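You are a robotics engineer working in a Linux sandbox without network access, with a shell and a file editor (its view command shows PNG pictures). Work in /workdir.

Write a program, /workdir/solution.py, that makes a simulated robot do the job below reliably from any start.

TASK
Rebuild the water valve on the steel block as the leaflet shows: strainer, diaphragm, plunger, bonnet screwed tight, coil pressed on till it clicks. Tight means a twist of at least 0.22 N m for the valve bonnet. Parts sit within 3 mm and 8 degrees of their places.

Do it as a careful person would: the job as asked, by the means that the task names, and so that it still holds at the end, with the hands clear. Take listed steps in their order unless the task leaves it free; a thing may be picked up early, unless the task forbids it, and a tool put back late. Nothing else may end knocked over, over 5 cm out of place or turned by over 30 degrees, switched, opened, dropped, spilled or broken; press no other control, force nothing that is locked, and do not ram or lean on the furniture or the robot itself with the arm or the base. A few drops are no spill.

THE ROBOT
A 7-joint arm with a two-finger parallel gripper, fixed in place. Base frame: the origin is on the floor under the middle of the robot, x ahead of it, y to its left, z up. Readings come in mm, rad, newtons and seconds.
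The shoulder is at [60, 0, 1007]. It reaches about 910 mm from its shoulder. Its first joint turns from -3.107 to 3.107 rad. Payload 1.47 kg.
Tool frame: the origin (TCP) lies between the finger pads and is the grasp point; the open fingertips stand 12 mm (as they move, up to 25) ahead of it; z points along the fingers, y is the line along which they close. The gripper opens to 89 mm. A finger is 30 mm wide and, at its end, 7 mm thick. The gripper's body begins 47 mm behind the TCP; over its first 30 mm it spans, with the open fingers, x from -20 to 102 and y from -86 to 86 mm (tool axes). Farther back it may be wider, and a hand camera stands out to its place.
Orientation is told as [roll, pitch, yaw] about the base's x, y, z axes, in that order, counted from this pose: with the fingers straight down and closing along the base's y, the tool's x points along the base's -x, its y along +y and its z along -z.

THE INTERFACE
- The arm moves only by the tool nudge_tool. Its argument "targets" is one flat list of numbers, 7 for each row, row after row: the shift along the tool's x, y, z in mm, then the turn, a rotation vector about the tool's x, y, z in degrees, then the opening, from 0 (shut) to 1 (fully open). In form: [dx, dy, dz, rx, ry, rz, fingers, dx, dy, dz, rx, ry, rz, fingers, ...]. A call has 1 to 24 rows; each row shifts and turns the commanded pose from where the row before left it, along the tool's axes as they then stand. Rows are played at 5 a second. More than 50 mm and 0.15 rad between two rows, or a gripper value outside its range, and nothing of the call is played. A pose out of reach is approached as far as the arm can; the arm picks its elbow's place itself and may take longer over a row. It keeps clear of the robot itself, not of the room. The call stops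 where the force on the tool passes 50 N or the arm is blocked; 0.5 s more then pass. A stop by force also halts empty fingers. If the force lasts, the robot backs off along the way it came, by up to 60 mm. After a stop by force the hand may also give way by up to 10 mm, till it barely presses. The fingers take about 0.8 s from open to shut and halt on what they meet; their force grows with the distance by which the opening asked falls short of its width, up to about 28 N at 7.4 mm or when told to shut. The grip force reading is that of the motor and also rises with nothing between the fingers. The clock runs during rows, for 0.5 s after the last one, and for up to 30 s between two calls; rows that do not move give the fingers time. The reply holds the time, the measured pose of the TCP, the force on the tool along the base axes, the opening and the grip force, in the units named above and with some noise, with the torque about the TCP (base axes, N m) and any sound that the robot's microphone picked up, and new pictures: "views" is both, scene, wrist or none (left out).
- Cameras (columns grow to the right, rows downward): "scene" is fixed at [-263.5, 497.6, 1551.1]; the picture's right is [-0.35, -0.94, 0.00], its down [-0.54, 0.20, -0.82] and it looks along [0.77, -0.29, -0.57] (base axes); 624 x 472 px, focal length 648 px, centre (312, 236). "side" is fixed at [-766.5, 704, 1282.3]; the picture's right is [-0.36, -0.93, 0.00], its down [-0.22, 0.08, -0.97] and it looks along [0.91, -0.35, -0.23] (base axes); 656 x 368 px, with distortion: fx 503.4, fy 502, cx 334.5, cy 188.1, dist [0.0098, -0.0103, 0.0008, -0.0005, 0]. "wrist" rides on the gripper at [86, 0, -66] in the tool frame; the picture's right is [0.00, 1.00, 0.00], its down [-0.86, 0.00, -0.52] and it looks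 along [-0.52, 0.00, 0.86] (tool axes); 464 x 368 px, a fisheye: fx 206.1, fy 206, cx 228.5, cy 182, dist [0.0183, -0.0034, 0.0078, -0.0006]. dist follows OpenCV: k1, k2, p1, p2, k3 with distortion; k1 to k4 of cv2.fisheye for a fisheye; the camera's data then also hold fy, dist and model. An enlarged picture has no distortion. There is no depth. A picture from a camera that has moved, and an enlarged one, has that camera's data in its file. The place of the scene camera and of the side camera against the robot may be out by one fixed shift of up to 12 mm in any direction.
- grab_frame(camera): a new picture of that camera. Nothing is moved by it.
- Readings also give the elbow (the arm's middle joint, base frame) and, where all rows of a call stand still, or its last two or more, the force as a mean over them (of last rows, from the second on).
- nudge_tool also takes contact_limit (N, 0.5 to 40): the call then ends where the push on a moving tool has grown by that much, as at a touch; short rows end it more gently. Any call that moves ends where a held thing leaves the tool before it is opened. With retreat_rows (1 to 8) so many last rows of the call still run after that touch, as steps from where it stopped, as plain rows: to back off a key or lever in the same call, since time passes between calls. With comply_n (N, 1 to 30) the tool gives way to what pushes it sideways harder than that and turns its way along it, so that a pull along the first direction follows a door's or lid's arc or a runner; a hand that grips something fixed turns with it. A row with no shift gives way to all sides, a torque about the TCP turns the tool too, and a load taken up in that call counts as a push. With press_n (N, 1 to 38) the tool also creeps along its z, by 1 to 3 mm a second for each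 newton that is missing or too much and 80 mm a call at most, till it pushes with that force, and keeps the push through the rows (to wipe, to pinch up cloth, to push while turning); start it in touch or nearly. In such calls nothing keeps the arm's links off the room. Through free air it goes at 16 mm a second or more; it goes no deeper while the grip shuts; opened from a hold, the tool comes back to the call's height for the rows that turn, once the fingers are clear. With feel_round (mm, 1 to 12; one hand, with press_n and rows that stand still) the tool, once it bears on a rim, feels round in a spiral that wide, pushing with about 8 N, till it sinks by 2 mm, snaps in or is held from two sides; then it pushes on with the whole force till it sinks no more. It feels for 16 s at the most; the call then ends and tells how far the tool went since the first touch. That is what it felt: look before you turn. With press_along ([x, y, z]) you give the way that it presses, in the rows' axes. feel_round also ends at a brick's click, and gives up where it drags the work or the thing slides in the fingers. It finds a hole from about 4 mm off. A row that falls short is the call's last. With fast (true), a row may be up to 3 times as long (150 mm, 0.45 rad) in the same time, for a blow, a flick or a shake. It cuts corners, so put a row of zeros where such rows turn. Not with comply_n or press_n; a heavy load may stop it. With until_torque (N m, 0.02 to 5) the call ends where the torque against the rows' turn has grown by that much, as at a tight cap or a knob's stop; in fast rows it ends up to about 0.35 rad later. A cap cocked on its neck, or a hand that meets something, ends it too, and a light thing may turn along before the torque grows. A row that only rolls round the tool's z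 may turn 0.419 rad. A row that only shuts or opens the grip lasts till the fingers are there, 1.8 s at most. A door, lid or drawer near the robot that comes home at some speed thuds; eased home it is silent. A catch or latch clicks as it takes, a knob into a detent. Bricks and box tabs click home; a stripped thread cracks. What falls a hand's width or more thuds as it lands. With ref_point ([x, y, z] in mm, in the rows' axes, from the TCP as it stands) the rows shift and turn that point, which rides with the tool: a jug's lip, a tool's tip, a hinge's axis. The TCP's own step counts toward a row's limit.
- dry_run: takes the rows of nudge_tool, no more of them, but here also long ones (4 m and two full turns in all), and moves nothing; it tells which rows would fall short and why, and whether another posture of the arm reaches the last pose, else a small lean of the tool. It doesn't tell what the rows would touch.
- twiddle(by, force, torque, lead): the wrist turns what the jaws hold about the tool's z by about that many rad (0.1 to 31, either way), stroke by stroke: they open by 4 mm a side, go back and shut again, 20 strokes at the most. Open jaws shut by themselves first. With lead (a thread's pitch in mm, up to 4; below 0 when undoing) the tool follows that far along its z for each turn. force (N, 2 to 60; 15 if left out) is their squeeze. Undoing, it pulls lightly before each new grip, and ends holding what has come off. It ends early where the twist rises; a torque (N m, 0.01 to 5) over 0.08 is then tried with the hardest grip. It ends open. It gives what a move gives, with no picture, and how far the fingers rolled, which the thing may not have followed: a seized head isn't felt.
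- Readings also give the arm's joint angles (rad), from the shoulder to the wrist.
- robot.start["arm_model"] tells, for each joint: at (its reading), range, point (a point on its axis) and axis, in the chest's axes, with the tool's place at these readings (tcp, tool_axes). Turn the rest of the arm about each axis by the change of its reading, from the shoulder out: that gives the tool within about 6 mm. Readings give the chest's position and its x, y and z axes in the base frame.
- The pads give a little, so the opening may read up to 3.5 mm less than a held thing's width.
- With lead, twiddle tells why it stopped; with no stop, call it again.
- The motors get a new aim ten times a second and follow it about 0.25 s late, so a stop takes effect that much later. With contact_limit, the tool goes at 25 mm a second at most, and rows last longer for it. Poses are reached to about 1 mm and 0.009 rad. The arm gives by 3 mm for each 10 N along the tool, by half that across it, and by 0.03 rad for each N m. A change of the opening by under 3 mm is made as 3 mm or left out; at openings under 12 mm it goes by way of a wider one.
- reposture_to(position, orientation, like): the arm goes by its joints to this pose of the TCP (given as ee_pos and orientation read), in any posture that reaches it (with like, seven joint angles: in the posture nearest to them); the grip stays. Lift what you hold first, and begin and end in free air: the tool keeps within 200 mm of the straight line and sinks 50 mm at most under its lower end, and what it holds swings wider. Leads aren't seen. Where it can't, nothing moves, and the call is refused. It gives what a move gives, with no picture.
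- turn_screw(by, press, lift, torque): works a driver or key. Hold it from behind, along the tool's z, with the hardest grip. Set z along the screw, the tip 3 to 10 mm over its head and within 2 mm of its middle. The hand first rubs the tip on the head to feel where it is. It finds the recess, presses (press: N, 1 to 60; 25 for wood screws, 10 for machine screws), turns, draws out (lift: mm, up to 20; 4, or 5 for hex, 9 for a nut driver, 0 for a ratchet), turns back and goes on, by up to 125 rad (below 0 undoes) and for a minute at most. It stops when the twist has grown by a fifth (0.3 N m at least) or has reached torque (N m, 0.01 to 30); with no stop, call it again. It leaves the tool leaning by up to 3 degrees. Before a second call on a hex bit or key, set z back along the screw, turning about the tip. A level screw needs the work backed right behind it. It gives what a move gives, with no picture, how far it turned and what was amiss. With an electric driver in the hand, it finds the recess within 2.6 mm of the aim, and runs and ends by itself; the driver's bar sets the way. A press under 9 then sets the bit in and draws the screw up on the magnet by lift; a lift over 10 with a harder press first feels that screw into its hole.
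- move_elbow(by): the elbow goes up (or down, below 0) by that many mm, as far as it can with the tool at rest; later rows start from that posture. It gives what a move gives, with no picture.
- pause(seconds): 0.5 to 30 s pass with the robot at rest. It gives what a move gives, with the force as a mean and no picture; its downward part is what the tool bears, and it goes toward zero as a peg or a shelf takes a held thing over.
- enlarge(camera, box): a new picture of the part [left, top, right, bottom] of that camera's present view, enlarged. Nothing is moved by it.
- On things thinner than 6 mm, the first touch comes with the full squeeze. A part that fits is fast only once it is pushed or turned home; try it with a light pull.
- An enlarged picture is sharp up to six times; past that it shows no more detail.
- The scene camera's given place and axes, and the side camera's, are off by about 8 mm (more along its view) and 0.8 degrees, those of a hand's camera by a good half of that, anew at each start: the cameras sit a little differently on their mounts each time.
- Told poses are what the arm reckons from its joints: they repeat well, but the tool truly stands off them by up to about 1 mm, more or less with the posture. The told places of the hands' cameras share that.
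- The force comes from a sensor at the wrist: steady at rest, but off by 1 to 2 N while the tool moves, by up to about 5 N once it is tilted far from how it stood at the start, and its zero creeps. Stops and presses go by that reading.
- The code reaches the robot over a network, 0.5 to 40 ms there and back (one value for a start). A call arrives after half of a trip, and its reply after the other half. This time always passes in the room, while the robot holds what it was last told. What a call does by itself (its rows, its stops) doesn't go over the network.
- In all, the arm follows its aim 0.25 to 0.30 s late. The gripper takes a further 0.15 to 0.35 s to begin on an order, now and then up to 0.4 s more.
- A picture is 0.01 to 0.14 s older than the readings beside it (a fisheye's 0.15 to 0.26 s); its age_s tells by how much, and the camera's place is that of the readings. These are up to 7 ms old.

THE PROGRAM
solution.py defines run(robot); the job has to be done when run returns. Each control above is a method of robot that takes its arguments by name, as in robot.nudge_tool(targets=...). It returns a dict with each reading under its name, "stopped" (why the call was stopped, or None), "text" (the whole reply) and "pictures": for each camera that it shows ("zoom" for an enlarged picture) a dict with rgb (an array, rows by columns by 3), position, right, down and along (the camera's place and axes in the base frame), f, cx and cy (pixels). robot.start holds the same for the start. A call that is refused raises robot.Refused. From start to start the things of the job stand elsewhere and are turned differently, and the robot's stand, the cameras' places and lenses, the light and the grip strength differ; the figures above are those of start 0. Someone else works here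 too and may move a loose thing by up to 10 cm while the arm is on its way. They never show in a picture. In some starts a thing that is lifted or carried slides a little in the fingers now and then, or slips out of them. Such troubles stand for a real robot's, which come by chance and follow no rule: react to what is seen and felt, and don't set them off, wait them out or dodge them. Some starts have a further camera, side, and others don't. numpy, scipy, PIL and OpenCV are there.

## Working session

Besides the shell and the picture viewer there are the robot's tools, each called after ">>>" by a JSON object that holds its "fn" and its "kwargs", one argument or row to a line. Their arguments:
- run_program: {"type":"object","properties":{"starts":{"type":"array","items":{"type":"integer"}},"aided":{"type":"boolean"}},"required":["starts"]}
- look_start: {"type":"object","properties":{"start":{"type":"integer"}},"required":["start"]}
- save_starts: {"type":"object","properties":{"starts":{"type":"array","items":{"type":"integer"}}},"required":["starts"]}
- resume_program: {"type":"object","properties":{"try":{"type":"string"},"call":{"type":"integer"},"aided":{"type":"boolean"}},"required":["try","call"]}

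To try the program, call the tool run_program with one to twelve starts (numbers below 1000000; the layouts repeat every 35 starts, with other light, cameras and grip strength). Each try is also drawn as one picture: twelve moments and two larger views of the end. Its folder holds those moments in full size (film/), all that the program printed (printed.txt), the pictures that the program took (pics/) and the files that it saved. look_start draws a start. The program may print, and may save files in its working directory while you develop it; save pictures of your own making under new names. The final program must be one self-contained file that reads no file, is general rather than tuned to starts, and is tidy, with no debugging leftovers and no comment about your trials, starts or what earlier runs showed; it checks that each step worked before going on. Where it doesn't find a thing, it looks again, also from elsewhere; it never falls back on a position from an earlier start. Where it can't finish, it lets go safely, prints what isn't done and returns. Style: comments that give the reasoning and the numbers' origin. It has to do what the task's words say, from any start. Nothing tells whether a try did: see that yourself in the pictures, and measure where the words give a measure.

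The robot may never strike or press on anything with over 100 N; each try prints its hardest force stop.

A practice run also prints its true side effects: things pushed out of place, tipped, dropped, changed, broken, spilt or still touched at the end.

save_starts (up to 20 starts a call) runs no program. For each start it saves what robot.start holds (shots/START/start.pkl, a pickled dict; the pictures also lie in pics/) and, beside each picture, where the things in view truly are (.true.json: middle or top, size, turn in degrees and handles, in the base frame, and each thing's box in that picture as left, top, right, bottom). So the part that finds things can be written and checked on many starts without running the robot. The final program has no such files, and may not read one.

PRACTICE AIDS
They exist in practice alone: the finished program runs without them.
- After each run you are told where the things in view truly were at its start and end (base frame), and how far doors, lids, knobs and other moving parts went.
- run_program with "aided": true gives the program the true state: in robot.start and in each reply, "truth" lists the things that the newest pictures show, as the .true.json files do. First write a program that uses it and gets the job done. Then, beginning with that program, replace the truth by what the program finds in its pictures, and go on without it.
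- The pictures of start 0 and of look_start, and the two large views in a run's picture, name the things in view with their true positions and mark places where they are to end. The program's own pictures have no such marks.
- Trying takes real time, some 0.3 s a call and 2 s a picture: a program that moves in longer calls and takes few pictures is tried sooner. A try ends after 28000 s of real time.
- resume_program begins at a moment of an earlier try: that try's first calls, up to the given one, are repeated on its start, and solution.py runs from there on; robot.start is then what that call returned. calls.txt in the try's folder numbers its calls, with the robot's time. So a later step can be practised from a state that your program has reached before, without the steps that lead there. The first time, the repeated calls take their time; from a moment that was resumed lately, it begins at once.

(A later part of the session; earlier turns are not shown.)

>>> {"fn": "run_program", "kwargs": {
  "starts": [1,2,3,4,5,6,7,8],
  "aided": true
}}

```text
start 1: the program ran to its end; ended at 105 s after 82 calls; force stops 0; side effects: wv diaphragm is still touched; picture: runs/021_start1/film.png
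truly, at the start (base frame, mm): water valve body middle [729.0, 97.0, 778.0], turned -161.0 degrees; inlet strainer middle [554.0, 133.0, 771.0], turned 171.0 degrees; valve diaphragm middle [418.0, 172.0, 768.0], turned -26.0 degrees; valve plunger middle [404.0, 131.0, 772.0], turned -61.0 degrees; valve bonnet middle [528.0, 75.0, 786.0], turned 171.0 degrees; solenoid coil middle [443.0, 87.0, 772.0], turned 171.0 degrees; valve parts board middle [487.0, 110.0, 757.0], turned 171.0 degrees
truly, at the end (base frame, mm): water valve body middle [729.0, 97.0, 778.0], turned -161.0 degrees; inlet strainer middle [769.0, 110.0, 805.0], turned -162.0 degrees; valve diaphragm middle [710.0, 89.0, 831.0], turned -27.0 degrees; valve plunger middle [404.0, 131.0, 772.0], turned -61.0 degrees; valve bonnet middle [528.0, 75.0, 786.0], turned 171.0 degrees; solenoid coil middle [443.0, 87.0, 772.0], turned 171.0 degrees; water valve leaflet middle [699.0, -126.0, 883.0], turned -176.0 degrees; valve parts board middle [487.0, 110.0, 757.0], turned 171.0 degrees; lower dishwasher rack middle [885.0, -100.0, 541.0], turned -90.0 degrees; dish sponge middle [769.0, -336.0, 766.0]
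s pic 31 cpu 0.2] take diaphragm w13.1 tilt 0 q7 -1.78
  [93s pic 31 cpu 0.7] pick diaphragm 
  [93s pic 32 cpu 0.2] see_in_hand [0.36, 0.58] w13.1 in_hand [ 0.77 -0.98 42.46] sl-2.0 seat [ 252.17 -165.07  -22.85] err [ 1.52 -3.53 -4.87] y-43.4/-26.0 t2.1/0 TH[ 3.96  0.52 27.61]
  [97s pic 33 cpu 0.1] see_in_hand [0.49, 0.67] w13.1 in_hand [ 0.74 -0.75 42.35] sl-2.1 seat [ 0.02 -0.36 17.05] err [ 2.14 -3.27 -3.95] y-42.0/-24.0 t0.1/2 TH[ 4.01  0.21 28.27]
  [97s pic 34 cpu 0.0] track_body 0.65 [728.04  95.36 750.  ] y-161.9 t0.0
      [100] nudge_tool stopped: stopped in row 11: the held thing left the tool; the commanded pose is F=[1.3, -0.9, 1.1] T=[0.03, 0.01, 0.0]
fit the diaphragm: the move was stopped (stopped in row 11: the held thing left the tool; the commanded pose is now the measured one)
  [102s pic 35 cpu 0.2] see_in_hand [0.17, 0.56] w13.1 in_hand [-1.47 -0.88 41.72] sl-21.4 seat [-1.32  3.41 18.06] err [ 3.8  -5.88 -5.5 ] y-42.0/-27.0 t19.3/21 TH[ 1.44  0.94 26.67]
fit the diaphragm: there is no room to put the diaphragm down
  [104s pic 36 cpu 0.2] see_in_hand [0.43, 0.48] w13.1 in_hand [-1.92 -1.03 41.73] sl-21.3 seat [-1.37  3.82 20.87] err [ 3.99 -5.22 -5.69] y-42.0/-27.0 t19.2/21 TH[ 0.69  0.18 26.49]
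fit the diaphragm: there is no room to put the diaphragm down
  [105s pic 37 cpu 0.1] see_in_hand [0.6, 0.54] w13.1 in_hand [-1.78 -1.02 41.74] sl-21.4 seat [-1.41  3.72 21.86] err [ 4.   -5.13 -5.71] y-42.1/-27.0 t19.3/21 TH[ 0.76  0.11 26.49]
fit the diaphragm: there is no room to put the diaphragm down
  [105s pic 38 cpu 0.1] see_in_hand [0.51, 0.58] w13.1 in_hand [-1.81 -0.94 41.77] sl-21.4 seat [-1.49  3.71 21.83] err [ 4.08 -5.09 -5.74] y-42.0/-27.0 t19.3/21 TH[ 0.76  0.11 26.49]
fit the diaphragm: there is no room to put the diaphragm down
  [105s pic 39 cpu 0.1] see_in_hand [0.46, 0.55] w13.1 in_hand [-1.67 -0.94 41.77] sl-21.4 seat [-1.42  3.59 21.83] err [ 3.97 -5.   -5.74] y-42.0/-27.0 t19.3/21 TH[ 0.76  0.11 26.49]
fit the diaphragm: there is no room to put the diaphragm down
  [105s pic 40 cpu 0.1] see_in_hand [0.6, 0.56] w13.1 in_hand [-1.63 -0.91 41.82] sl-21.5 seat [-1.43  3.54 21.78] err [ 3.97 -4.97 -5.79] y-42.0/-27.0 t19.3/21 TH[ 0.76  0.11 26.49]
fit the diaphragm: there is no room to put the diaphragm down
Stopped: 7 attempts at this step failed. Not done: fit the diaphragm, fit the plunger, fit the bonnet, screw the bonnet tight, fit the coil, press the coil home, check the result.
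real 126.6184024810791 robot 104.8

start 2: the program ran to its end; ended at 440 s after 299 calls; force stops 0; side effects: none; picture: runs/021_start2/film.png
truly, at the start (base frame, mm): water valve body middle [614.0, 325.0, 778.0], turned 103.0 degrees; inlet strainer middle [540.0, -11.0, 763.0], turned -176.0 degrees; valve diaphragm middle [611.0, 79.0, 768.0], turned -92.0 degrees; valve plunger middle [610.0, 19.0, 772.0], turned -92.0 degrees; valve bonnet middle [674.0, 122.0, 786.0], turned -92.0 degrees; solenoid coil middle [646.0, 5.0, 772.0], turned 5.0 degrees
truly, at the end (base frame, mm): water valve body middle [612.0, 325.0, 778.0], turned 102.0 degrees; inlet strainer middle [621.0, 284.0, 805.0], turned 102.0 degrees; valve diaphragm middle [608.0, 345.0, 803.0], turned -87.0 degrees; valve plunger middle [608.0, 345.0, 820.0], turned -94.0 degrees; valve bonnet middle [608.0, 344.0, 821.0], turned 124.0 degrees; solenoid coil middle [605.0, 344.0, 830.0], turned 102.0 degrees; valve parts board middle [645.0, 78.0, 757.0], turned -92.0 degrees; water valve leaflet middle [875.0, 277.0, 883.0], turned -87.0 degrees
truly, parts that move: pizza box lid flap turns from 90 (shut) to 0 (open) degrees: 0 at the start, 0 to 0 on the way, 0 at the end; pizza box left lid wing turns from 90 (shut) to 0 (open) degrees: 0 at the start, 0 to 0 on the way, 0 at the end; pizza box lid turns from 90 (shut) to 0 (open) degrees: 0 at the start, 0 to 0 on the way, 0 at the end
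0.0, 0.5, -0.9] T=[-0.07, -0.03, -0.01]
  [398s pic 94 cpu 0.1] see_in_hand [0.87, 0.88] w32.1 in_hand [ 1.5   0.18 35.32] sl-9.1 seat [-0.2  -0.3  20.34] err [-0.08  0.17  0.18] y102.1/102.0 t0.6/1 TH[ 2.23  0.01 21.2 ]
  [398s pic 95 cpu 0.0] track_body 0.90 [611.6  324.92 750.  ] y102.1 t0.0
  [400s pic 96 cpu 0.2] see_in_hand [0.83, 0.84] w32.1 in_hand [ 1.08  0.34 35.38] sl-9.0 seat [ 1.01 -1.02 38.94] err [ 0.39  0.1  -0.22] y102.1/102.0 t0.6/1 TH[ 2.21  0.33 20.8 ]
  [400s pic 97 cpu 0.0] track_body 0.89 [611.69 325.18 750.  ] y102.1 t0.0
      [405] nudge_tool stopped: stopped in row 22: the force on the tool changed by as much as was ask F=[0.0, 0.1, 0.8] T=[0.0, -0.05, 0.0]
  [405s pic 98 cpu 0.1] see_in_hand [0.82, 0.82] w32.1 in_hand [ 1.5   0.05 35.16] sl-8.9 seat [ 0.09  0.12 -0.37] err [-0.53  0.13  0.44] y102.3/102.0 t0.2/1 TH[ 1.87 -0.19 21.36]
  [405s pic 99 cpu 0.0] track_body 0.85 [611.69 325.03 750.  ] y102.1 t0.0
  [408s pic 99 cpu 1.2] insert coil tilt 9 q7 -2.46
  [410s pic 100 cpu 0.0] track_body 0.81 [611.65 325.06 750.  ] y102.1 t0.0
  [413s pic 102 cpu 0.0] track_body 0.86 [611.6  325.24 750.  ] y102.1 t0.0
  [413s pic 103 cpu 0.7] seated coil True [0.84, 0.84, 0.84] [-0.18  0.06  0.25] y0.4 t0.4 err [ 0.36 -0.08  0.03] y102.6/102.0 t0.4/0
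  [417s pic 104 cpu 0.0] track_body 0.85 [611.4  325.45 750.  ] y102.1 t0.0
      [420] nudge_tool stopped: stopped in row 12: the force on the tool changed by as much as was ask F=[0.5, 0.2, 0.5] T=[-0.04, 0.0, 0.01]
      [425] nudge_tool stopped: stopped in row 22: the force on the tool changed by as much as was ask F=[-0.2, -0.5, 3.1] T=[-0.03, 0.03, 0.01]
      [425] HEARD snap
      move: gap [ 0.31 -1.09  1.1 ] [-0.23 -0.    0.05] q [ 0.31  0.71  0.38  1.29 -0.26  1.19 -1.08] dq [-0.   -0.01 -0.    0.01 -0.   -0.01  0.01]
  [427s pic 104 cpu 0.1] press_home coil 
  [429s pic 105 cpu 0.0] track_body 0.78 [611.4  325.72 750.  ] y102.2 t0.0
  [434s pic 107 cpu 0.0] track_body 0.79 [611.44 325.69 750.  ] y102.1 t0.0
  [434s pic 108 cpu 0.6] seated strainer True [0.8, 0.81, 0.65] [ 0.2  -0.41  0.41] y-1.2 t0.5 err [-0.46  0.83  0.71] y100.9/102.0 t0.5/0
  [436s pic 109 cpu 0.0] track_body 0.85 [611.9  325.19 750.  ] y102.1 t0.0
  [440s pic 111 cpu 0.0] track_body 0.87 [611.46 325.64 750.  ] y102.1 t0.0
  [440s pic 112 cpu 0.8] seated coil True [0.89, 0.89, 0.89] [ 0.18  0.03 -0.62] y0.3 t0.2 err [-0.65  0.71 -0.11] y102.4/102.0 t0.2/0
The valve is rebuilt.
real 559.0735409259796 robot 439.7

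start 3: the program ran to its end; ended at 130 s after 102 calls; force stops 0; side effects: none; picture: runs/021_start3/film.png
truly, at the start (base frame, mm): water valve body middle [721.0, 209.0, 778.0], turned 137.0 degrees; inlet strainer middle [539.0, 317.0, 759.0], turned 1.0 degrees; valve diaphragm middle [491.0, 273.0, 768.0], turned -25.0 degrees; valve plunger middle [418.0, 237.0, 772.0], turned 79.0 degrees; valve bonnet middle [511.0, 193.0, 781.0], turned -13.0 degrees; solenoid coil middle [430.0, 189.0, 772.0], turned -27.0 degrees; valve parts board middle [488.0, 226.0, 757.0], turned 171.0 degrees
truly, at the end (base frame, mm): water valve body middle [778.0, 195.0, 778.0], turned 137.0 degrees; inlet strainer middle [498.0, 312.0, 759.0], turned 23.0 degrees; valve diaphragm middle [491.0, 273.0, 768.0], turned -25.0 degrees; valve plunger middle [418.0, 237.0, 772.0], turned 79.0 degrees; valve bonnet middle [511.0, 193.0, 781.0], turned -3.0 degrees; solenoid coil middle [430.0, 189.0, 772.0], turned -27.0 degrees; valve parts board middle [488.0, 226.0, 757.0], turned 171.0 degrees; water valve leaflet middle [693.0, -10.0, 883.0], turned 179.0 degrees
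pu 1.5] hunt strainer err [-10.37   2.15   4.72] y-154.7/23.0 t87.9/90
  [92s pic 42 cpu 0.1] measure bonnet 0.20 err [-24.15  79.45   9.53] y0.1/-3.0 t1.0/90
  [92s pic 43 cpu 0.1] measure bonnet 0.68 err [-3.42  4.77  4.22] y-154.3/-3.0 t90.7/90
  [92s pic 43 cpu 7.4] hunt bonnet err [-3.42  4.77  4.22] y-154.3/-3.0 t90.7/90
  [92s pic 44 cpu 0.1] measure plunger 0.26 err [14.82 29.34  4.53] y0.0/79.0 t0.8/0
  [92s pic 45 cpu 0.1] measure plunger 0.91 err [-6.36 -1.28  4.47] y-0.1/79.0 t1.1/0
  [92s pic 45 cpu 0.6] hunt plunger err [-6.36 -1.28  4.47] y-0.1/79.0 t1.1/0
  [92s pic 45 cpu 14.1] survey strainer 
fit the strainer: there is no room to take the toppled strainer
  [106s pic 45 cpu 0.0] recover 
  [108s pic 47 cpu 0.3] measure strainer 0.54 err [-9.83  2.51  4.44] y-154.6/23.0 t87.9/90
  [108s pic 48 cpu 0.1] measure plunger 0.92 err [-5.92 -0.96  4.42] y-0.1/79.0 t1.3/0
  [108s pic 48 cpu 0.6] survey strainer 
fit the strainer: there is no room to take the toppled strainer
  [112s pic 48 cpu 0.0] recover 
  [113s pic 50 cpu 0.3] measure strainer 0.58 err [-10.05   2.48   4.27] y25.3/23.0 t87.7/90
  [113s pic 51 cpu 0.1] measure plunger 0.90 err [-5.94 -1.17  4.38] y-0.0/79.0 t1.3/0
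  [113s pic 51 cpu 0.6] survey strainer 
fit the strainer: there is no room to take the toppled strainer
  [117s pic 51 cpu 0.0] recover 
  [119s pic 53 cpu 0.3] measure strainer 0.57 err [-10.18   2.37   4.04] y25.4/23.0 t87.8/90
  [119s pic 54 cpu 0.1] measure plunger 0.91 err [-6.06 -1.27  4.33] y-0.1/79.0 t1.4/0
  [119s pic 54 cpu 0.6] survey strainer 
fit the strainer: there is no room to take the toppled strainer
  [123s pic 54 cpu 0.0] recover 
  [124s pic 56 cpu 0.3] measure strainer 0.62 err [-9.96  2.11  3.83] y25.3/23.0 t87.7/90
  [124s pic 57 cpu 0.1] measure plunger 0.86 err [-5.94 -1.61  4.29] y0.1/79.0 t1.3/0
  [124s pic 57 cpu 0.6] survey strainer 
fit the strainer: there is no room to take the toppled strainer
  [128s pic 57 cpu 0.0] recover 
  [129s pic 59 cpu 0.3] measure strainer 0.63 err [-10.21   2.13   3.61] y25.3/23.0 t87.7/90
  [129s pic 60 cpu 0.1] measure plunger 0.91 err [-6.03 -1.67  4.24] y0.1/79.0 t1.3/0
  [129s pic 60 cpu 0.6] survey strainer 
fit the strainer: there is no room to take the toppled strainer
Stopped: 7 attempts at this step failed. Not done: fit the strainer, fit the diaphragm, fit the plunger, fit the bonnet, screw the bonnet tight, fit the coil, press the coil home, check the result.
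real 177.7169210910797 robot 129.4

start 4: the program ran to its end; ended at 111 s after 92 calls; force stops 0; side effects: wv diaphragm is still touched; picture: runs/021_start4/film.png
truly, at the start (base frame, mm): water valve body middle [678.0, 272.0, 778.0], turned -163.0 degrees; inlet strainer middle [509.0, 339.0, 771.0], turned 176.0 degrees; valve diaphragm middle [447.0, 344.0, 768.0], turned 176.0 degrees; valve plunger middle [361.0, 272.0, 772.0], turned -85.0 degrees; valve bonnet middle [487.0, 279.0, 786.0], turned 176.0 degrees; solenoid coil middle [402.0, 285.0, 772.0], turned 176.0 degrees; carrot top middle [447.0, -168.0, 762.0], turned -150.0 degrees; scrap saucer middle [460.0, -190.0, 760.0], turned 0.0 degrees; celery stub middle [448.0, -210.0, 762.0], turned -30.0 degrees; lemon peel middle [485.0, -190.0, 763.0], turned 90.0 degrees; water valve leaflet middle [717.0, 40.0, 883.0], turned 170.0 degrees
truly, at the end (base frame, mm): water valve body middle [678.0, 272.0, 778.0], turned -163.0 degrees; inlet strainer middle [718.0, 285.0, 805.0], turned 17.0 degrees; valve diaphragm middle [659.0, 267.0, 822.0], turned 179.0 degrees; valve plunger middle [361.0, 272.0, 772.0], turned -85.0 degrees; valve bonnet middle [487.0, 279.0, 786.0], turned 176.0 degrees; solenoid coil middle [402.0, 285.0, 772.0], turned 176.0 degrees; water valve leaflet middle [717.0, 40.0, 883.0], turned 170.0 degrees; valve parts board middle [444.0, 310.0, 757.0], turned 176.0 degrees; dirty plate middle [715.0, 170.0, 516.0], turned 40.0 degrees; lower dishwasher rack middle [835.0, 50.0, 541.0], turned -90.0 degrees
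truly, parts that move: pizza box left lid wing turns from 90 (shut) to 0 (open) degrees: 0 at the start, 0 to 0 on the way, 0 at the end; pizza box lid flap turns from 90 (shut) to 0 (open) degrees: 0 at the start, 0 to 0 on the way, 0 at the end; pizza box lid turns from 90 (shut) to 0 (open) degrees: 0 at the start, 0 to 0 on the way, 0 at the end
  [105s pic 38 cpu 0.1] see_in_hand [0.31, 0.75] w13.2 in_hand [ 2.82 -0.52 35.78] sl17.2 seat [-0.69 -1.2   4.67] err [0.51 0.51 1.34] y76.9/178.0 t17.5/18 TH[ 6.4  -0.1  27.57]
  [105s pic 39 cpu 0.0] track_body 0.70 [678.72 272.29 751.14] y-162.9 t0.0
  [107s pic 40 cpu 0.1] see_in_hand [0.87, 0.87] w13.2 in_hand [ 2.83 -0.4  35.59] sl16.8 seat [-0.12 -2.39 21.46] err [ 0.32 -0.12  1.15] y76.9/178.0 t17.1/18 TH[ 5.69 -0.01 27.17]
  [107s pic 41 cpu 0.0] track_body 0.77 [678.25 272.46 751.14] y-163.0 t0.0
  [109s pic 42 cpu 0.1] see_in_hand [0.9, 0.9] w13.2 in_hand [ 2.94 -0.56 35.75] sl16.9 seat [-0.35 -0.09 16.67] err [ 0.38 -0.23  0.81] y77.2/179.0 t0.4/1 TH[ 5.49 -0.09 26.92]
  [109s pic 43 cpu 0.0] track_body 0.72 [678.47 272.61 751.14] y-162.9 t0.0
fit the diaphragm: the diaphragm has slid too far in the fingers
  [110s pic 44 cpu 0.1] see_in_hand [0.85, 0.84] w13.2 in_hand [ 2.93 -0.58 35.72] sl16.9 seat [ 0.1   0.01 17.79] err [ 0.2  -0.31  0.93] y77.2/179.0 t0.3/1 TH[ 5.32 -0.26 26.97]
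fit the diaphragm: there is no room to put the diaphragm down
  [110s pic 45 cpu 0.2] see_in_hand [0.87, 0.87] w13.2 in_hand [ 2.95 -0.58 35.72] sl16.9 seat [ 0.11  0.02 17.8 ] err [ 0.2  -0.32  0.94] y77.3/179.0 t0.3/1 TH[ 5.32 -0.26 26.97]
fit the diaphragm: there is no room to put the diaphragm down
  [110s pic 46 cpu 0.1] see_in_hand [0.87, 0.87] w13.2 in_hand [ 2.95 -0.58 35.72] sl16.9 seat [ 0.11  0.02 17.8 ] err [ 0.2  -0.32  0.94] y77.3/179.0 t0.3/1 TH[ 5.32 -0.26 26.97]
fit the diaphragm: there is no room to put the diaphragm down
  [110s pic 47 cpu 0.1] see_in_hand [0.87, 0.85] w13.2 in_hand [ 2.96 -0.58 35.75] sl17.0 seat [ 0.12  0.04 17.78] err [ 0.19 -0.35  0.92] y77.3/179.0 t0.4/1 TH[ 5.32 -0.26 26.97]
fit the diaphragm: there is no room to put the diaphragm down
  [110s pic 48 cpu 0.1] see_in_hand [0.85, 0.85] w13.2 in_hand [ 3.07 -0.6  35.76] sl16.9 seat [ 0.15  0.15 17.8 ] err [ 0.19 -0.46  0.93] y77.3/179.0 t0.3/1 TH[ 5.32 -0.26 26.97]
fit the diaphragm: there is no room to put the diaphragm down
  [110s pic 49 cpu 0.1] see_in_hand [0.87, 0.86] w13.2 in_hand [ 2.97 -0.58 35.75] sl16.9 seat [ 0.12  0.05 17.78] err [ 0.19 -0.36  0.92] y77.3/179.0 t0.3/1 TH[ 5.32 -0.26 26.97]
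fit the diaphragm: there is no room to put the diaphragm down
Stopped: 7 attempts at this step failed. Not done: fit the diaphragm, fit the plunger, fit the bonnet, screw the bonnet tight, fit the coil, press the coil home, check the result.
real 136.47791981697083 robot 110.2

start 5: the program ran to its end; ended at 502 s after 291 calls; force stops 0; side effects: none; picture: runs/021_start5/film.png
truly, at the start (base frame, mm): water valve body middle [702.0, 293.0, 778.0], turned 120.0 degrees; inlet strainer middle [392.0, 199.0, 763.0], turned 149.0 degrees; valve diaphragm middle [495.0, 314.0, 768.0], turned -180.0 degrees; valve plunger middle [404.0, 269.0, 772.0], turned 156.0 degrees; valve bonnet middle [510.0, 245.0, 781.0], turned 98.0 degrees; solenoid coil middle [455.0, 251.0, 772.0], turned -180.0 degrees
truly, at the end (base frame, mm): water valve body middle [701.0, 293.0, 778.0], turned 120.0 degrees; inlet strainer middle [722.0, 257.0, 805.0], turned 120.0 degrees; valve diaphragm middle [692.0, 311.0, 804.0], turned 179.0 degrees; valve plunger middle [692.0, 310.0, 821.0], turned 157.0 degrees; valve bonnet middle [692.0, 311.0, 821.0], turned -138.0 degrees; solenoid coil middle [689.0, 309.0, 830.0], turned 119.0 degrees; valve parts board middle [495.0, 280.0, 757.0], turned -180.0 degrees; water valve leaflet middle [746.0, 44.0, 883.0], turned 178.0 degrees
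truly, parts that move: pizza box lid flap turns from 90 (shut) to 0 (open) degrees: 0 at the start, 0 to 0 on the way, 0 at the end; pizza box left lid wing turns from 90 (shut) to 0 (open) degrees: 0 at the start, 0 to 0 on the way, 0 at the end
-180.0 t0.5/0
  [450s pic 99 cpu 0.5] take coil w31.7 tilt 0 q7 2.55
  [450s pic 99 cpu 1.0] pick coil 
  [450s pic 100 cpu 0.2] see_in_hand [0.64, 0.63] w31.7 in_hand [ 0.47  0.06 33.65] sl0.5 seat [ 67.53 233.71 -41.02] err [-0.61  0.62 -0.79] y179.6/180.0 t0.7/0 TH[ 3.78 -1.77 18.89]
  [463s pic 101 cpu 0.2] see_in_hand [0.67, 0.73] w31.7 in_hand [ 0.56  0.   33.57] sl0.6 seat [ 0.24  0.32 39.38] err [ 0.12  0.36 -1.36] y119.8/120.0 t0.1/1 TH[ 3.71 -1.46 18.24]
  [463s pic 102 cpu 0.0] track_body 0.83 [700.99 293.73 749.47] y119.4 t0.0
      [469] nudge_tool stopped: stopped in row 22: the force on the tool changed by as much as was ask F=[0.1, -0.2, 0.4] T=[0.02, 0.01, 0.0]
  [469s pic 103 cpu 0.2] see_in_hand [0.63, 0.65] w31.7 in_hand [ 0.65  0.18 33.69] sl0.6 seat [ 0.01 -0.73 -0.55] err [ 0.18  0.02 -1.29] y119.3/119.0 t0.2/1 TH[ 3.8  -0.91 18.44]
  [469s pic 104 cpu 0.0] track_body 0.87 [700.91 293.84 749.47] y119.4 t0.0
  [472s pic 104 cpu 1.1] insert coil tilt 1 q7 -2.67
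  [474s pic 105 cpu 0.0] track_body 0.77 [700.55 293.92 749.47] y119.5 t0.0
  [477s pic 107 cpu 0.0] track_body 0.78 [701.09 294.32 749.47] y119.5 t0.0
  [477s pic 108 cpu 0.8] seated coil True [0.82, 0.82, 0.67] [-0.29  0.63  0.53] y-0.4 t0.1 err [-0.79  0.7  -0.21] y119.0/119.0 t0.1/0
  [481s pic 109 cpu 0.0] track_body 0.72 [701.03 293.57 749.47] y119.2 t0.0
      [483] nudge_tool stopped: stopped in row 10: the force on the tool changed by as much as was ask F=[0.1, -0.4, 1.2] T=[0.01, 0.02, -0.01]
      [488] nudge_tool stopped: stopped in row 21: the force on the tool changed by as much as was ask F=[-1.4, -0.4, 2.4] T=[0.03, 0.1, -0.01]
      [488] HEARD snap
  [490s pic 109 cpu 0.1] press_home coil 
  [491s pic 110 cpu 0.0] track_body 0.66 [700.87 294.53 749.47] y119.5 t0.0
  [496s pic 112 cpu 0.0] track_body 0.78 [701.23 293.66 749.47] y119.4 t0.0
  [496s pic 113 cpu 0.6] seated strainer True [0.67, 0.78, 0.61] [ 0.84 -0.47  0.99] y-0.2 t1.2 err [-0.16  0.74  0.76] y119.1/120.0 t1.2/0
  [499s pic 114 cpu 0.0] track_body 0.69 [700.73 293.71 749.47] y119.5 t0.0
      move: gap [-0.3   1.62 -0.15] [-0.34  0.21 -0.12] q [ 0.3   0.35  0.15  2.04 -0.15  0.32  0.11] dq [-0.   -0.    0.    0.   -0.02 -0.01  0.01]
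  [502s pic 116 cpu 0.0] track_body 0.80 [701.25 293.64 749.47] y119.3 t0.0
  [502s pic 117 cpu 0.8] seated coil True [0.81, 0.81, 0.82] [-0.01 -0.06 -0.42] y-0.9 t0.2 err [-0.07  0.7  -0.44] y118.4/119.0 t0.2/0
The valve is rebuilt.
real 645.2807943820953 robot 501.9

start 6: the program ran to its end; ended at 418 s after 285 calls; force stops 0; side effects: none; picture: runs/021_start6/film.png
truly, at the start (base frame, mm): water valve body middle [712.0, 124.0, 778.0], turned 167.0 degrees; inlet strainer middle [556.0, 160.0, 771.0], turned 179.0 degrees; valve diaphragm middle [502.0, 177.0, 768.0], turned -105.0 degrees; valve plunger middle [434.0, 163.0, 772.0], turned 179.0 degrees; valve bonnet middle [532.0, 112.0, 781.0], turned 57.0 degrees; solenoid coil middle [436.0, 96.0, 772.0], turned -55.0 degrees; valve parts board middle [493.0, 128.0, 757.0], turned 179.0 degrees
truly, at the end (base frame, mm): water valve body middle [711.0, 124.0, 778.0], turned 166.0 degrees; inlet strainer middle [752.0, 114.0, 805.0], turned 167.0 degrees; valve diaphragm middle [692.0, 129.0, 804.0], turned -116.0 degrees; valve plunger middle [692.0, 129.0, 821.0], turned -176.0 degrees; valve bonnet middle [692.0, 129.0, 821.0], turned 126.0 degrees; solenoid coil middle [691.0, 126.0, 830.0], turned 167.0 degrees; water valve leaflet middle [710.0, -85.0, 883.0], turned -174.0 degrees; valve parts board middle [493.0, 128.0, 757.0], turned 179.0 degrees; carrot top middle [497.0, -318.0, 762.0], turned -150.0 degrees; dish sponge middle [762.0, -339.0, 766.0]; lemon peel middle [535.0, -340.0, 763.0], turned 90.0 degrees; scrap saucer middle [510.0, -340.0, 760.0], turned 0.0 degrees
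truly, parts that move: spray bottle trigger turns from 0 (shut) to 20 (open) degrees: -0 at the start, -0 to -0 on the way, -0 at the end
4  0.01  0.04 -0.   -0.01  0.   -0.01]
  [358s pic 98 cpu 0.1] survey coil 
  [365s pic 99 cpu 0.3] measure coil 0.79 err [-1.5   0.52 -0.68] y-54.6/-55.0 t0.5/0
  [371s pic 99 cpu 0.4] take coil w31.5 tilt 9 q7 -0.74
  [371s pic 99 cpu 0.6] pick coil 
  [371s pic 100 cpu 0.2] see_in_hand [0.69, 0.68] w31.5 in_hand [ 1.53 -0.82 35.9 ] sl-8.4 seat [244.42  94.44 -41.77] err [-1.21 -0.34 -0.41] y-55.7/-55.0 t0.7/0 TH[ 3.14  0.98 21.06]
  [380s pic 101 cpu 0.2] see_in_hand [0.71, 0.72] w31.5 in_hand [ 1.47 -0.06 35.82] sl-8.5 seat [ 1.75  0.5  39.37] err [-0.47  0.96 -0.24] y167.4/167.0 t0.2/1 TH[ 3.16  0.56 21.16]
  [380s pic 102 cpu 0.0] track_body 0.79 [710.35 124.21 749.59] y166.4 t0.0
      [385] nudge_tool stopped: stopped in row 22: the force on the tool changed by as much as was ask F=[-0.1, -0.7, 1.1] T=[0.11, 0.03, 0.0]
  [385s pic 103 cpu 0.1] see_in_hand [0.67, 0.63] w31.5 in_hand [ 0.91 -0.15 35.72] sl-8.4 seat [-0.84 -1.17  0.05] err [-0.71  0.91 -0.57] y166.7/166.0 t0.1/1 TH[ 2.56  0.19 20.75]
  [385s pic 104 cpu 0.0] track_body 0.64 [710.68 124.63 749.59] y166.4 t0.0
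  [388s pic 104 cpu 0.8] insert coil tilt 8 q7 1.16
  [390s pic 105 cpu 0.0] track_body 0.70 [710.56 124.35 749.59] y166.3 t0.0
  [395s pic 107 cpu 0.0] track_body 0.79 [710.13 124.78 749.59] y166.4 t0.0
  [395s pic 108 cpu 0.8] seated coil True [0.72, 0.72, 0.73] [-0.05 -0.1  -0.32] y0.4 t1.3 err [-1.62  0.71 -0.9 ] y166.9/167.0 t1.3/0
  [399s pic 109 cpu 0.0] track_body 0.87 [710.52 124.47 749.59] y166.4 t0.0
      [402] nudge_tool stopped: stopped in row 10: the force on the tool changed by as much as was ask F=[-0.4, -0.7, 1.3] T=[0.07, -0.05, -0.01]
      [406] nudge_tool stopped: stopped in row 17: the force on the tool changed by as much as was ask F=[0.4, -0.3, 0.8] T=[0.06, 0.0, -0.01]
      [406] HEARD snap
  [408s pic 109 cpu 0.1] press_home coil 
  [409s pic 110 cpu 0.0] track_body 0.82 [710.48 125.   749.59] y166.4 t0.0
  [412s pic 112 cpu 0.0] track_body 0.72 [710.42 124.68 749.59] y166.5 t0.0
  [412s pic 113 cpu 0.6] seated strainer True [0.91, 0.94, 0.7] [ 0.2  -0.07  0.14] y1.0 t0.0 err [-0.91  1.    0.02] y167.5/167.0 t0.0/0
  [415s pic 114 cpu 0.0] track_body 0.82 [710.38 125.01 749.59] y166.4 t0.0
  [418s pic 116 cpu 0.0] track_body 0.80 [710.21 124.92 749.59] y166.5 t0.0
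  [418s pic 117 cpu 0.8] seated coil True [0.77, 0.77, 0.69] [-0.44  0.21 -0.95] y0.9 t0.5 err [-0.63  0.38 -0.87] y167.4/167.0 t0.5/0
The valve is rebuilt.
real 530.3468260765076 robot 418.3

start 7: the program ran to its end; ended at 502 s after 362 calls; force stops 0; side effects: none; picture: runs/021_start7/film.png
truly, at the start (base frame, mm): water valve body middle [673.0, 251.0, 778.0], turned -48.0 degrees; inlet strainer middle [504.0, 243.0, 771.0], turned 179.0 degrees; valve diaphragm middle [425.0, 179.0, 768.0], turned -32.0 degrees; valve plunger middle [475.0, 240.0, 772.0], turned -38.0 degrees; valve bonnet middle [486.0, 181.0, 786.0], turned 179.0 degrees; solenoid coil middle [368.0, 207.0, 772.0], turned 106.0 degrees; valve parts board middle [441.0, 209.0, 757.0], turned 179.0 degrees
truly, at the end (base frame, mm): water valve body middle [672.0, 251.0, 778.0], turned -49.0 degrees; inlet strainer middle [645.0, 282.0, 805.0], turned 131.0 degrees; valve diaphragm middle [686.0, 236.0, 804.0], turned -46.0 degrees; valve plunger middle [686.0, 236.0, 821.0], turned -48.0 degrees; valve bonnet middle [686.0, 235.0, 821.0], turned 87.0 degrees; solenoid coil middle [688.0, 237.0, 830.0], turned -49.0 degrees; valve parts board middle [441.0, 209.0, 757.0], turned 180.0 degrees; water valve leaflet middle [638.0, -6.0, 883.0], turned 171.0 degrees
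7.0 t0.3/0
  [454s pic 118 cpu 0.4] take coil w31.1 tilt 0 q7 -2.15
  [454s pic 118 cpu 0.6] pick coil 
  [454s pic 119 cpu 0.2] see_in_hand [0.71, 0.62] w31.1 in_hand [-0.96 -0.1  33.68] sl0.6 seat [-185.57 -253.68  -41.5 ] err [ 0.2   0.18 -0.91] y106.4/106.0 t0.5/0 TH[ 2.2  -1.27 18.8 ]
  [462s pic 120 cpu 0.2] see_in_hand [0.71, 0.65] w31.1 in_hand [-1.83 -0.37 33.34] sl0.5 seat [-0.44 -0.62 38.34] err [-1.17 -0.38 -0.06] y-48.7/-49.0 t0.2/0 TH[ 2.36 -1.28 19.31]
  [462s pic 121 cpu 0.0] track_body 0.85 [671.4  250.78 749.82] y-48.7 t0.0
      [468] nudge_tool stopped: stopped in row 22: the force on the tool changed by as much as was ask F=[-0.3, 0.5, 1.5] T=[-0.11, -0.05, 0.01]
  [468s pic 122 cpu 0.2] see_in_hand [0.65, 0.67] w31.1 in_hand [-2.01 -0.43 33.34] sl0.9 seat [ 0.3  -0.58 -0.07] err [-1.21  0.13 -0.48] y-49.4/-49.0 t0.7/0 TH[ 2.13 -0.76 18.91]
  [468s pic 123 cpu 0.0] track_body 0.81 [671.44 250.52 749.82] y-48.7 t0.0
  [471s pic 123 cpu 0.9] insert coil tilt 0 q7 -0.41
  [473s pic 124 cpu 0.0] track_body 0.70 [671.3  250.66 749.82] y-48.7 t0.0
  [476s pic 126 cpu 0.0] track_body 0.76 [671.48 250.44 749.82] y-48.7 t0.0
  [476s pic 127 cpu 0.8] seated coil True [0.86, 0.86, 0.86] [0.26 0.28 0.73] y-0.2 t0.1 err [-0.66  0.37  0.34] y-49.0/-49.0 t0.1/0
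  [480s pic 128 cpu 0.0] track_body 0.76 [671.43 251.05 749.82] y-48.8 t0.0
      [483] nudge_tool stopped: stopped in row 11: the force on the tool changed by as much as was ask F=[-0.3, 0.6, 0.8] T=[-0.11, -0.04, 0.01]
      [487] nudge_tool stopped: stopped in row 18: the force on the tool changed by as much as was ask F=[-0.3, 0.7, 0.3] T=[-0.12, -0.07, 0.01]
      [487] HEARD snap
      move: gap [0.43 1.08 1.02] [ 0.4  -0.11  0.03] q [-2.2  -1.12  1.91  1.08  1.02  1.51  0.8 ] dq [ 0.01  0.   -0.    0.02  0.01 -0.01 -0.01]
  [489s pic 128 cpu 0.1] press_home coil 
  [491s pic 129 cpu 0.0] track_body 0.85 [671.3  251.04 749.82] y-48.8 t0.0
  [495s pic 131 cpu 0.0] track_body 0.80 [671.94 250.9  749.82] y-48.8 t0.0
  [495s pic 132 cpu 0.6] seated strainer True [0.86, 0.85, 0.48] [ 0.1  -0.04 -0.18] y0.8 t0.6 err [-0.64  0.25 -0.06] y-48.0/131.0 t0.6/0
  [498s pic 133 cpu 0.0] track_body 0.88 [671.89 250.95 749.82] y-48.7 t0.0
  [502s pic 135 cpu 0.0] track_body 0.86 [671.76 250.46 749.82] y-48.8 t0.0
  [502s pic 136 cpu 0.8] seated coil True [0.82, 0.81, 0.84] [-0.15  0.01  1.02] y0.1 t0.5 err [-1.02  0.52  1.36] y-48.6/-49.0 t0.5/0
The valve is rebuilt.
real 601.2746911048889 robot 502.3

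start 8: the program ran to its end; ended at 416 s after 294 calls; force stops 0; side effects: none; picture: runs/021_start8/film.png
truly, at the start (base frame, mm): water valve body middle [672.0, 249.0, 778.0], turned 61.0 degrees; inlet strainer middle [498.0, 306.0, 771.0], turned -166.0 degrees; valve diaphragm middle [438.0, 291.0, 768.0], turned -166.0 degrees; valve plunger middle [379.0, 221.0, 772.0], turned 143.0 degrees; valve bonnet middle [496.0, 242.0, 786.0], turned -166.0 degrees; solenoid coil middle [419.0, 237.0, 772.0], turned 0.0 degrees; water valve leaflet middle [648.0, -2.0, 883.0], turned -175.0 degrees; valve parts board middle [446.0, 258.0, 757.0], turned -166.0 degrees; carrot top middle [447.0, -218.0, 762.0], turned -150.0 degrees
truly, at the end (base frame, mm): water valve body middle [671.0, 249.0, 778.0], turned 61.0 degrees; inlet strainer middle [651.0, 213.0, 805.0], turned -120.0 degrees; valve diaphragm middle [681.0, 266.0, 804.0], turned -165.0 degrees; valve plunger middle [681.0, 267.0, 820.0], turned 123.0 degrees; valve bonnet middle [681.0, 266.0, 821.0], turned 86.0 degrees; solenoid coil middle [678.0, 268.0, 830.0], turned 61.0 degrees; valve parts board middle [446.0, 258.0, 757.0], turned -166.0 degrees; water valve leaflet middle [648.0, -2.0, 883.0], turned -175.0 degrees
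truly, parts that move: pizza box lid flap turns from 90 (shut) to 0 (open) degrees: 0 at the start, 0 to 0 on the way, 0 at the end; pizza box left lid wing turns from 90 (shut) to 0 (open) degrees: 0 at the start, 0 to 0 on the way, 0 at the end
c 91 cpu 0.2] see_in_hand [0.8, 0.78] w32.0 in_hand [ 0.39 -0.37 34.08] sl0.6 seat [-157.48  213.17  -42.32] err [-0.67 -0.53 -0.01] y-0.6/0.0 t0.5/0 TH[ 4.06  0.3  20.11]
  [374s pic 92 cpu 0.2] see_in_hand [0.84, 0.87] w32.0 in_hand [ 0.91 -0.52 34.27] sl0.7 seat [-0.55  0.89 39.2 ] err [-0.23 -0.66 -0.46] y60.5/61.0 t0.1/1 TH[ 4.2   0.2  19.85]
  [374s pic 93 cpu 0.0] track_body 0.89 [670.33 247.9  749.54] y60.7 t0.0
      [380] nudge_tool stopped: stopped in row 22: the force on the tool changed by as much as was ask F=[0.5, 0.4, 0.4] T=[-0.1, 0.07, 0.0]
  [380s pic 94 cpu 0.2] see_in_hand [0.87, 0.86] w32.0 in_hand [ 0.74 -0.65 34.04] sl0.7 seat [ 0.33 -0.42 -0.16] err [ 0.03 -1.11 -0.82] y61.0/61.0 t0.1/0 TH[ 4.48  0.36 19.25]
  [380s pic 95 cpu 0.0] track_body 0.86 [670.33 247.62 749.54] y60.7 t0.0
  [383s pic 95 cpu 0.8] insert coil tilt 1 q7 -2.08
  [384s pic 96 cpu 0.0] track_body 0.85 [670.4  247.74 749.54] y60.7 t0.0
  [389s pic 98 cpu 0.0] track_body 0.80 [670.52 248.   749.54] y60.7 t0.0
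  [389s pic 99 cpu 0.8] seated coil True [0.89, 0.88, 0.9] [ 0.46 -0.29  0.16] y0.2 t0.0 err [ 0.18 -0.85 -0.51] y60.9/61.0 t0.0/0
  [393s pic 100 cpu 0.0] track_body 0.88 [670.59 248.26 749.54] y60.6 t0.0
      [396] nudge_tool stopped: stopped in row 12: the force on the tool changed by as much as was ask F=[0.0, 0.7, 0.3] T=[-0.13, 0.05, 0.0]
      [401] nudge_tool stopped: stopped in row 22: the force on the tool changed by as much as was ask F=[-1.1, -0.4, 2.6] T=[-0.08, 0.13, 0.03]
      [401] HEARD snap
  [402s pic 100 cpu 0.1] press_home coil 
  [404s pic 101 cpu 0.0] track_body 0.87 [671.12 247.82 749.54] y60.6 t0.0
  [409s pic 103 cpu 0.0] track_body 0.63 [670.81 248.13 749.54] y60.5 t0.0
  [409s pic 104 cpu 0.6] seated strainer True [0.81, 0.81, 0.47] [ 0.67 -0.16  0.34] y-0.2 t0.2 err [-0.41 -0.97  0.18] y60.4/-120.0 t0.2/0
      move: gap [-0.16 -0.76  1.56] [-0.06 -0.    0.09] q [ 0.14  0.91  0.44  0.84 -0.35  1.44 -2.15] dq [-0.   -0.   -0.    0.01  0.   -0.01  0.  ]
  [412s pic 105 cpu 0.0] track_body 0.87 [670.72 247.67 749.54] y60.7 t0.0
      move: gap [ 0.39 -1.16 -1.18] [0.4  0.21 0.  ] q [ 0.31  0.27  0.09  2.15 -0.05  0.28  0.04] dq [ 0.   -0.    0.    0.    0.02 -0.   -0.01]
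  [416s pic 107 cpu 0.0] track_body 0.84 [670.48 248.01 749.54] y60.7 t0.0
  [416s pic 108 cpu 0.8] seated coil True [0.79, 0.79, 0.76] [ 0.13 -0.39 -0.78] y0.1 t0.3 err [ 0.02 -1.11 -0.76] y60.8/61.0 t0.3/0
The valve is rebuilt.
real 579.3690936565399 robot 416.3
```

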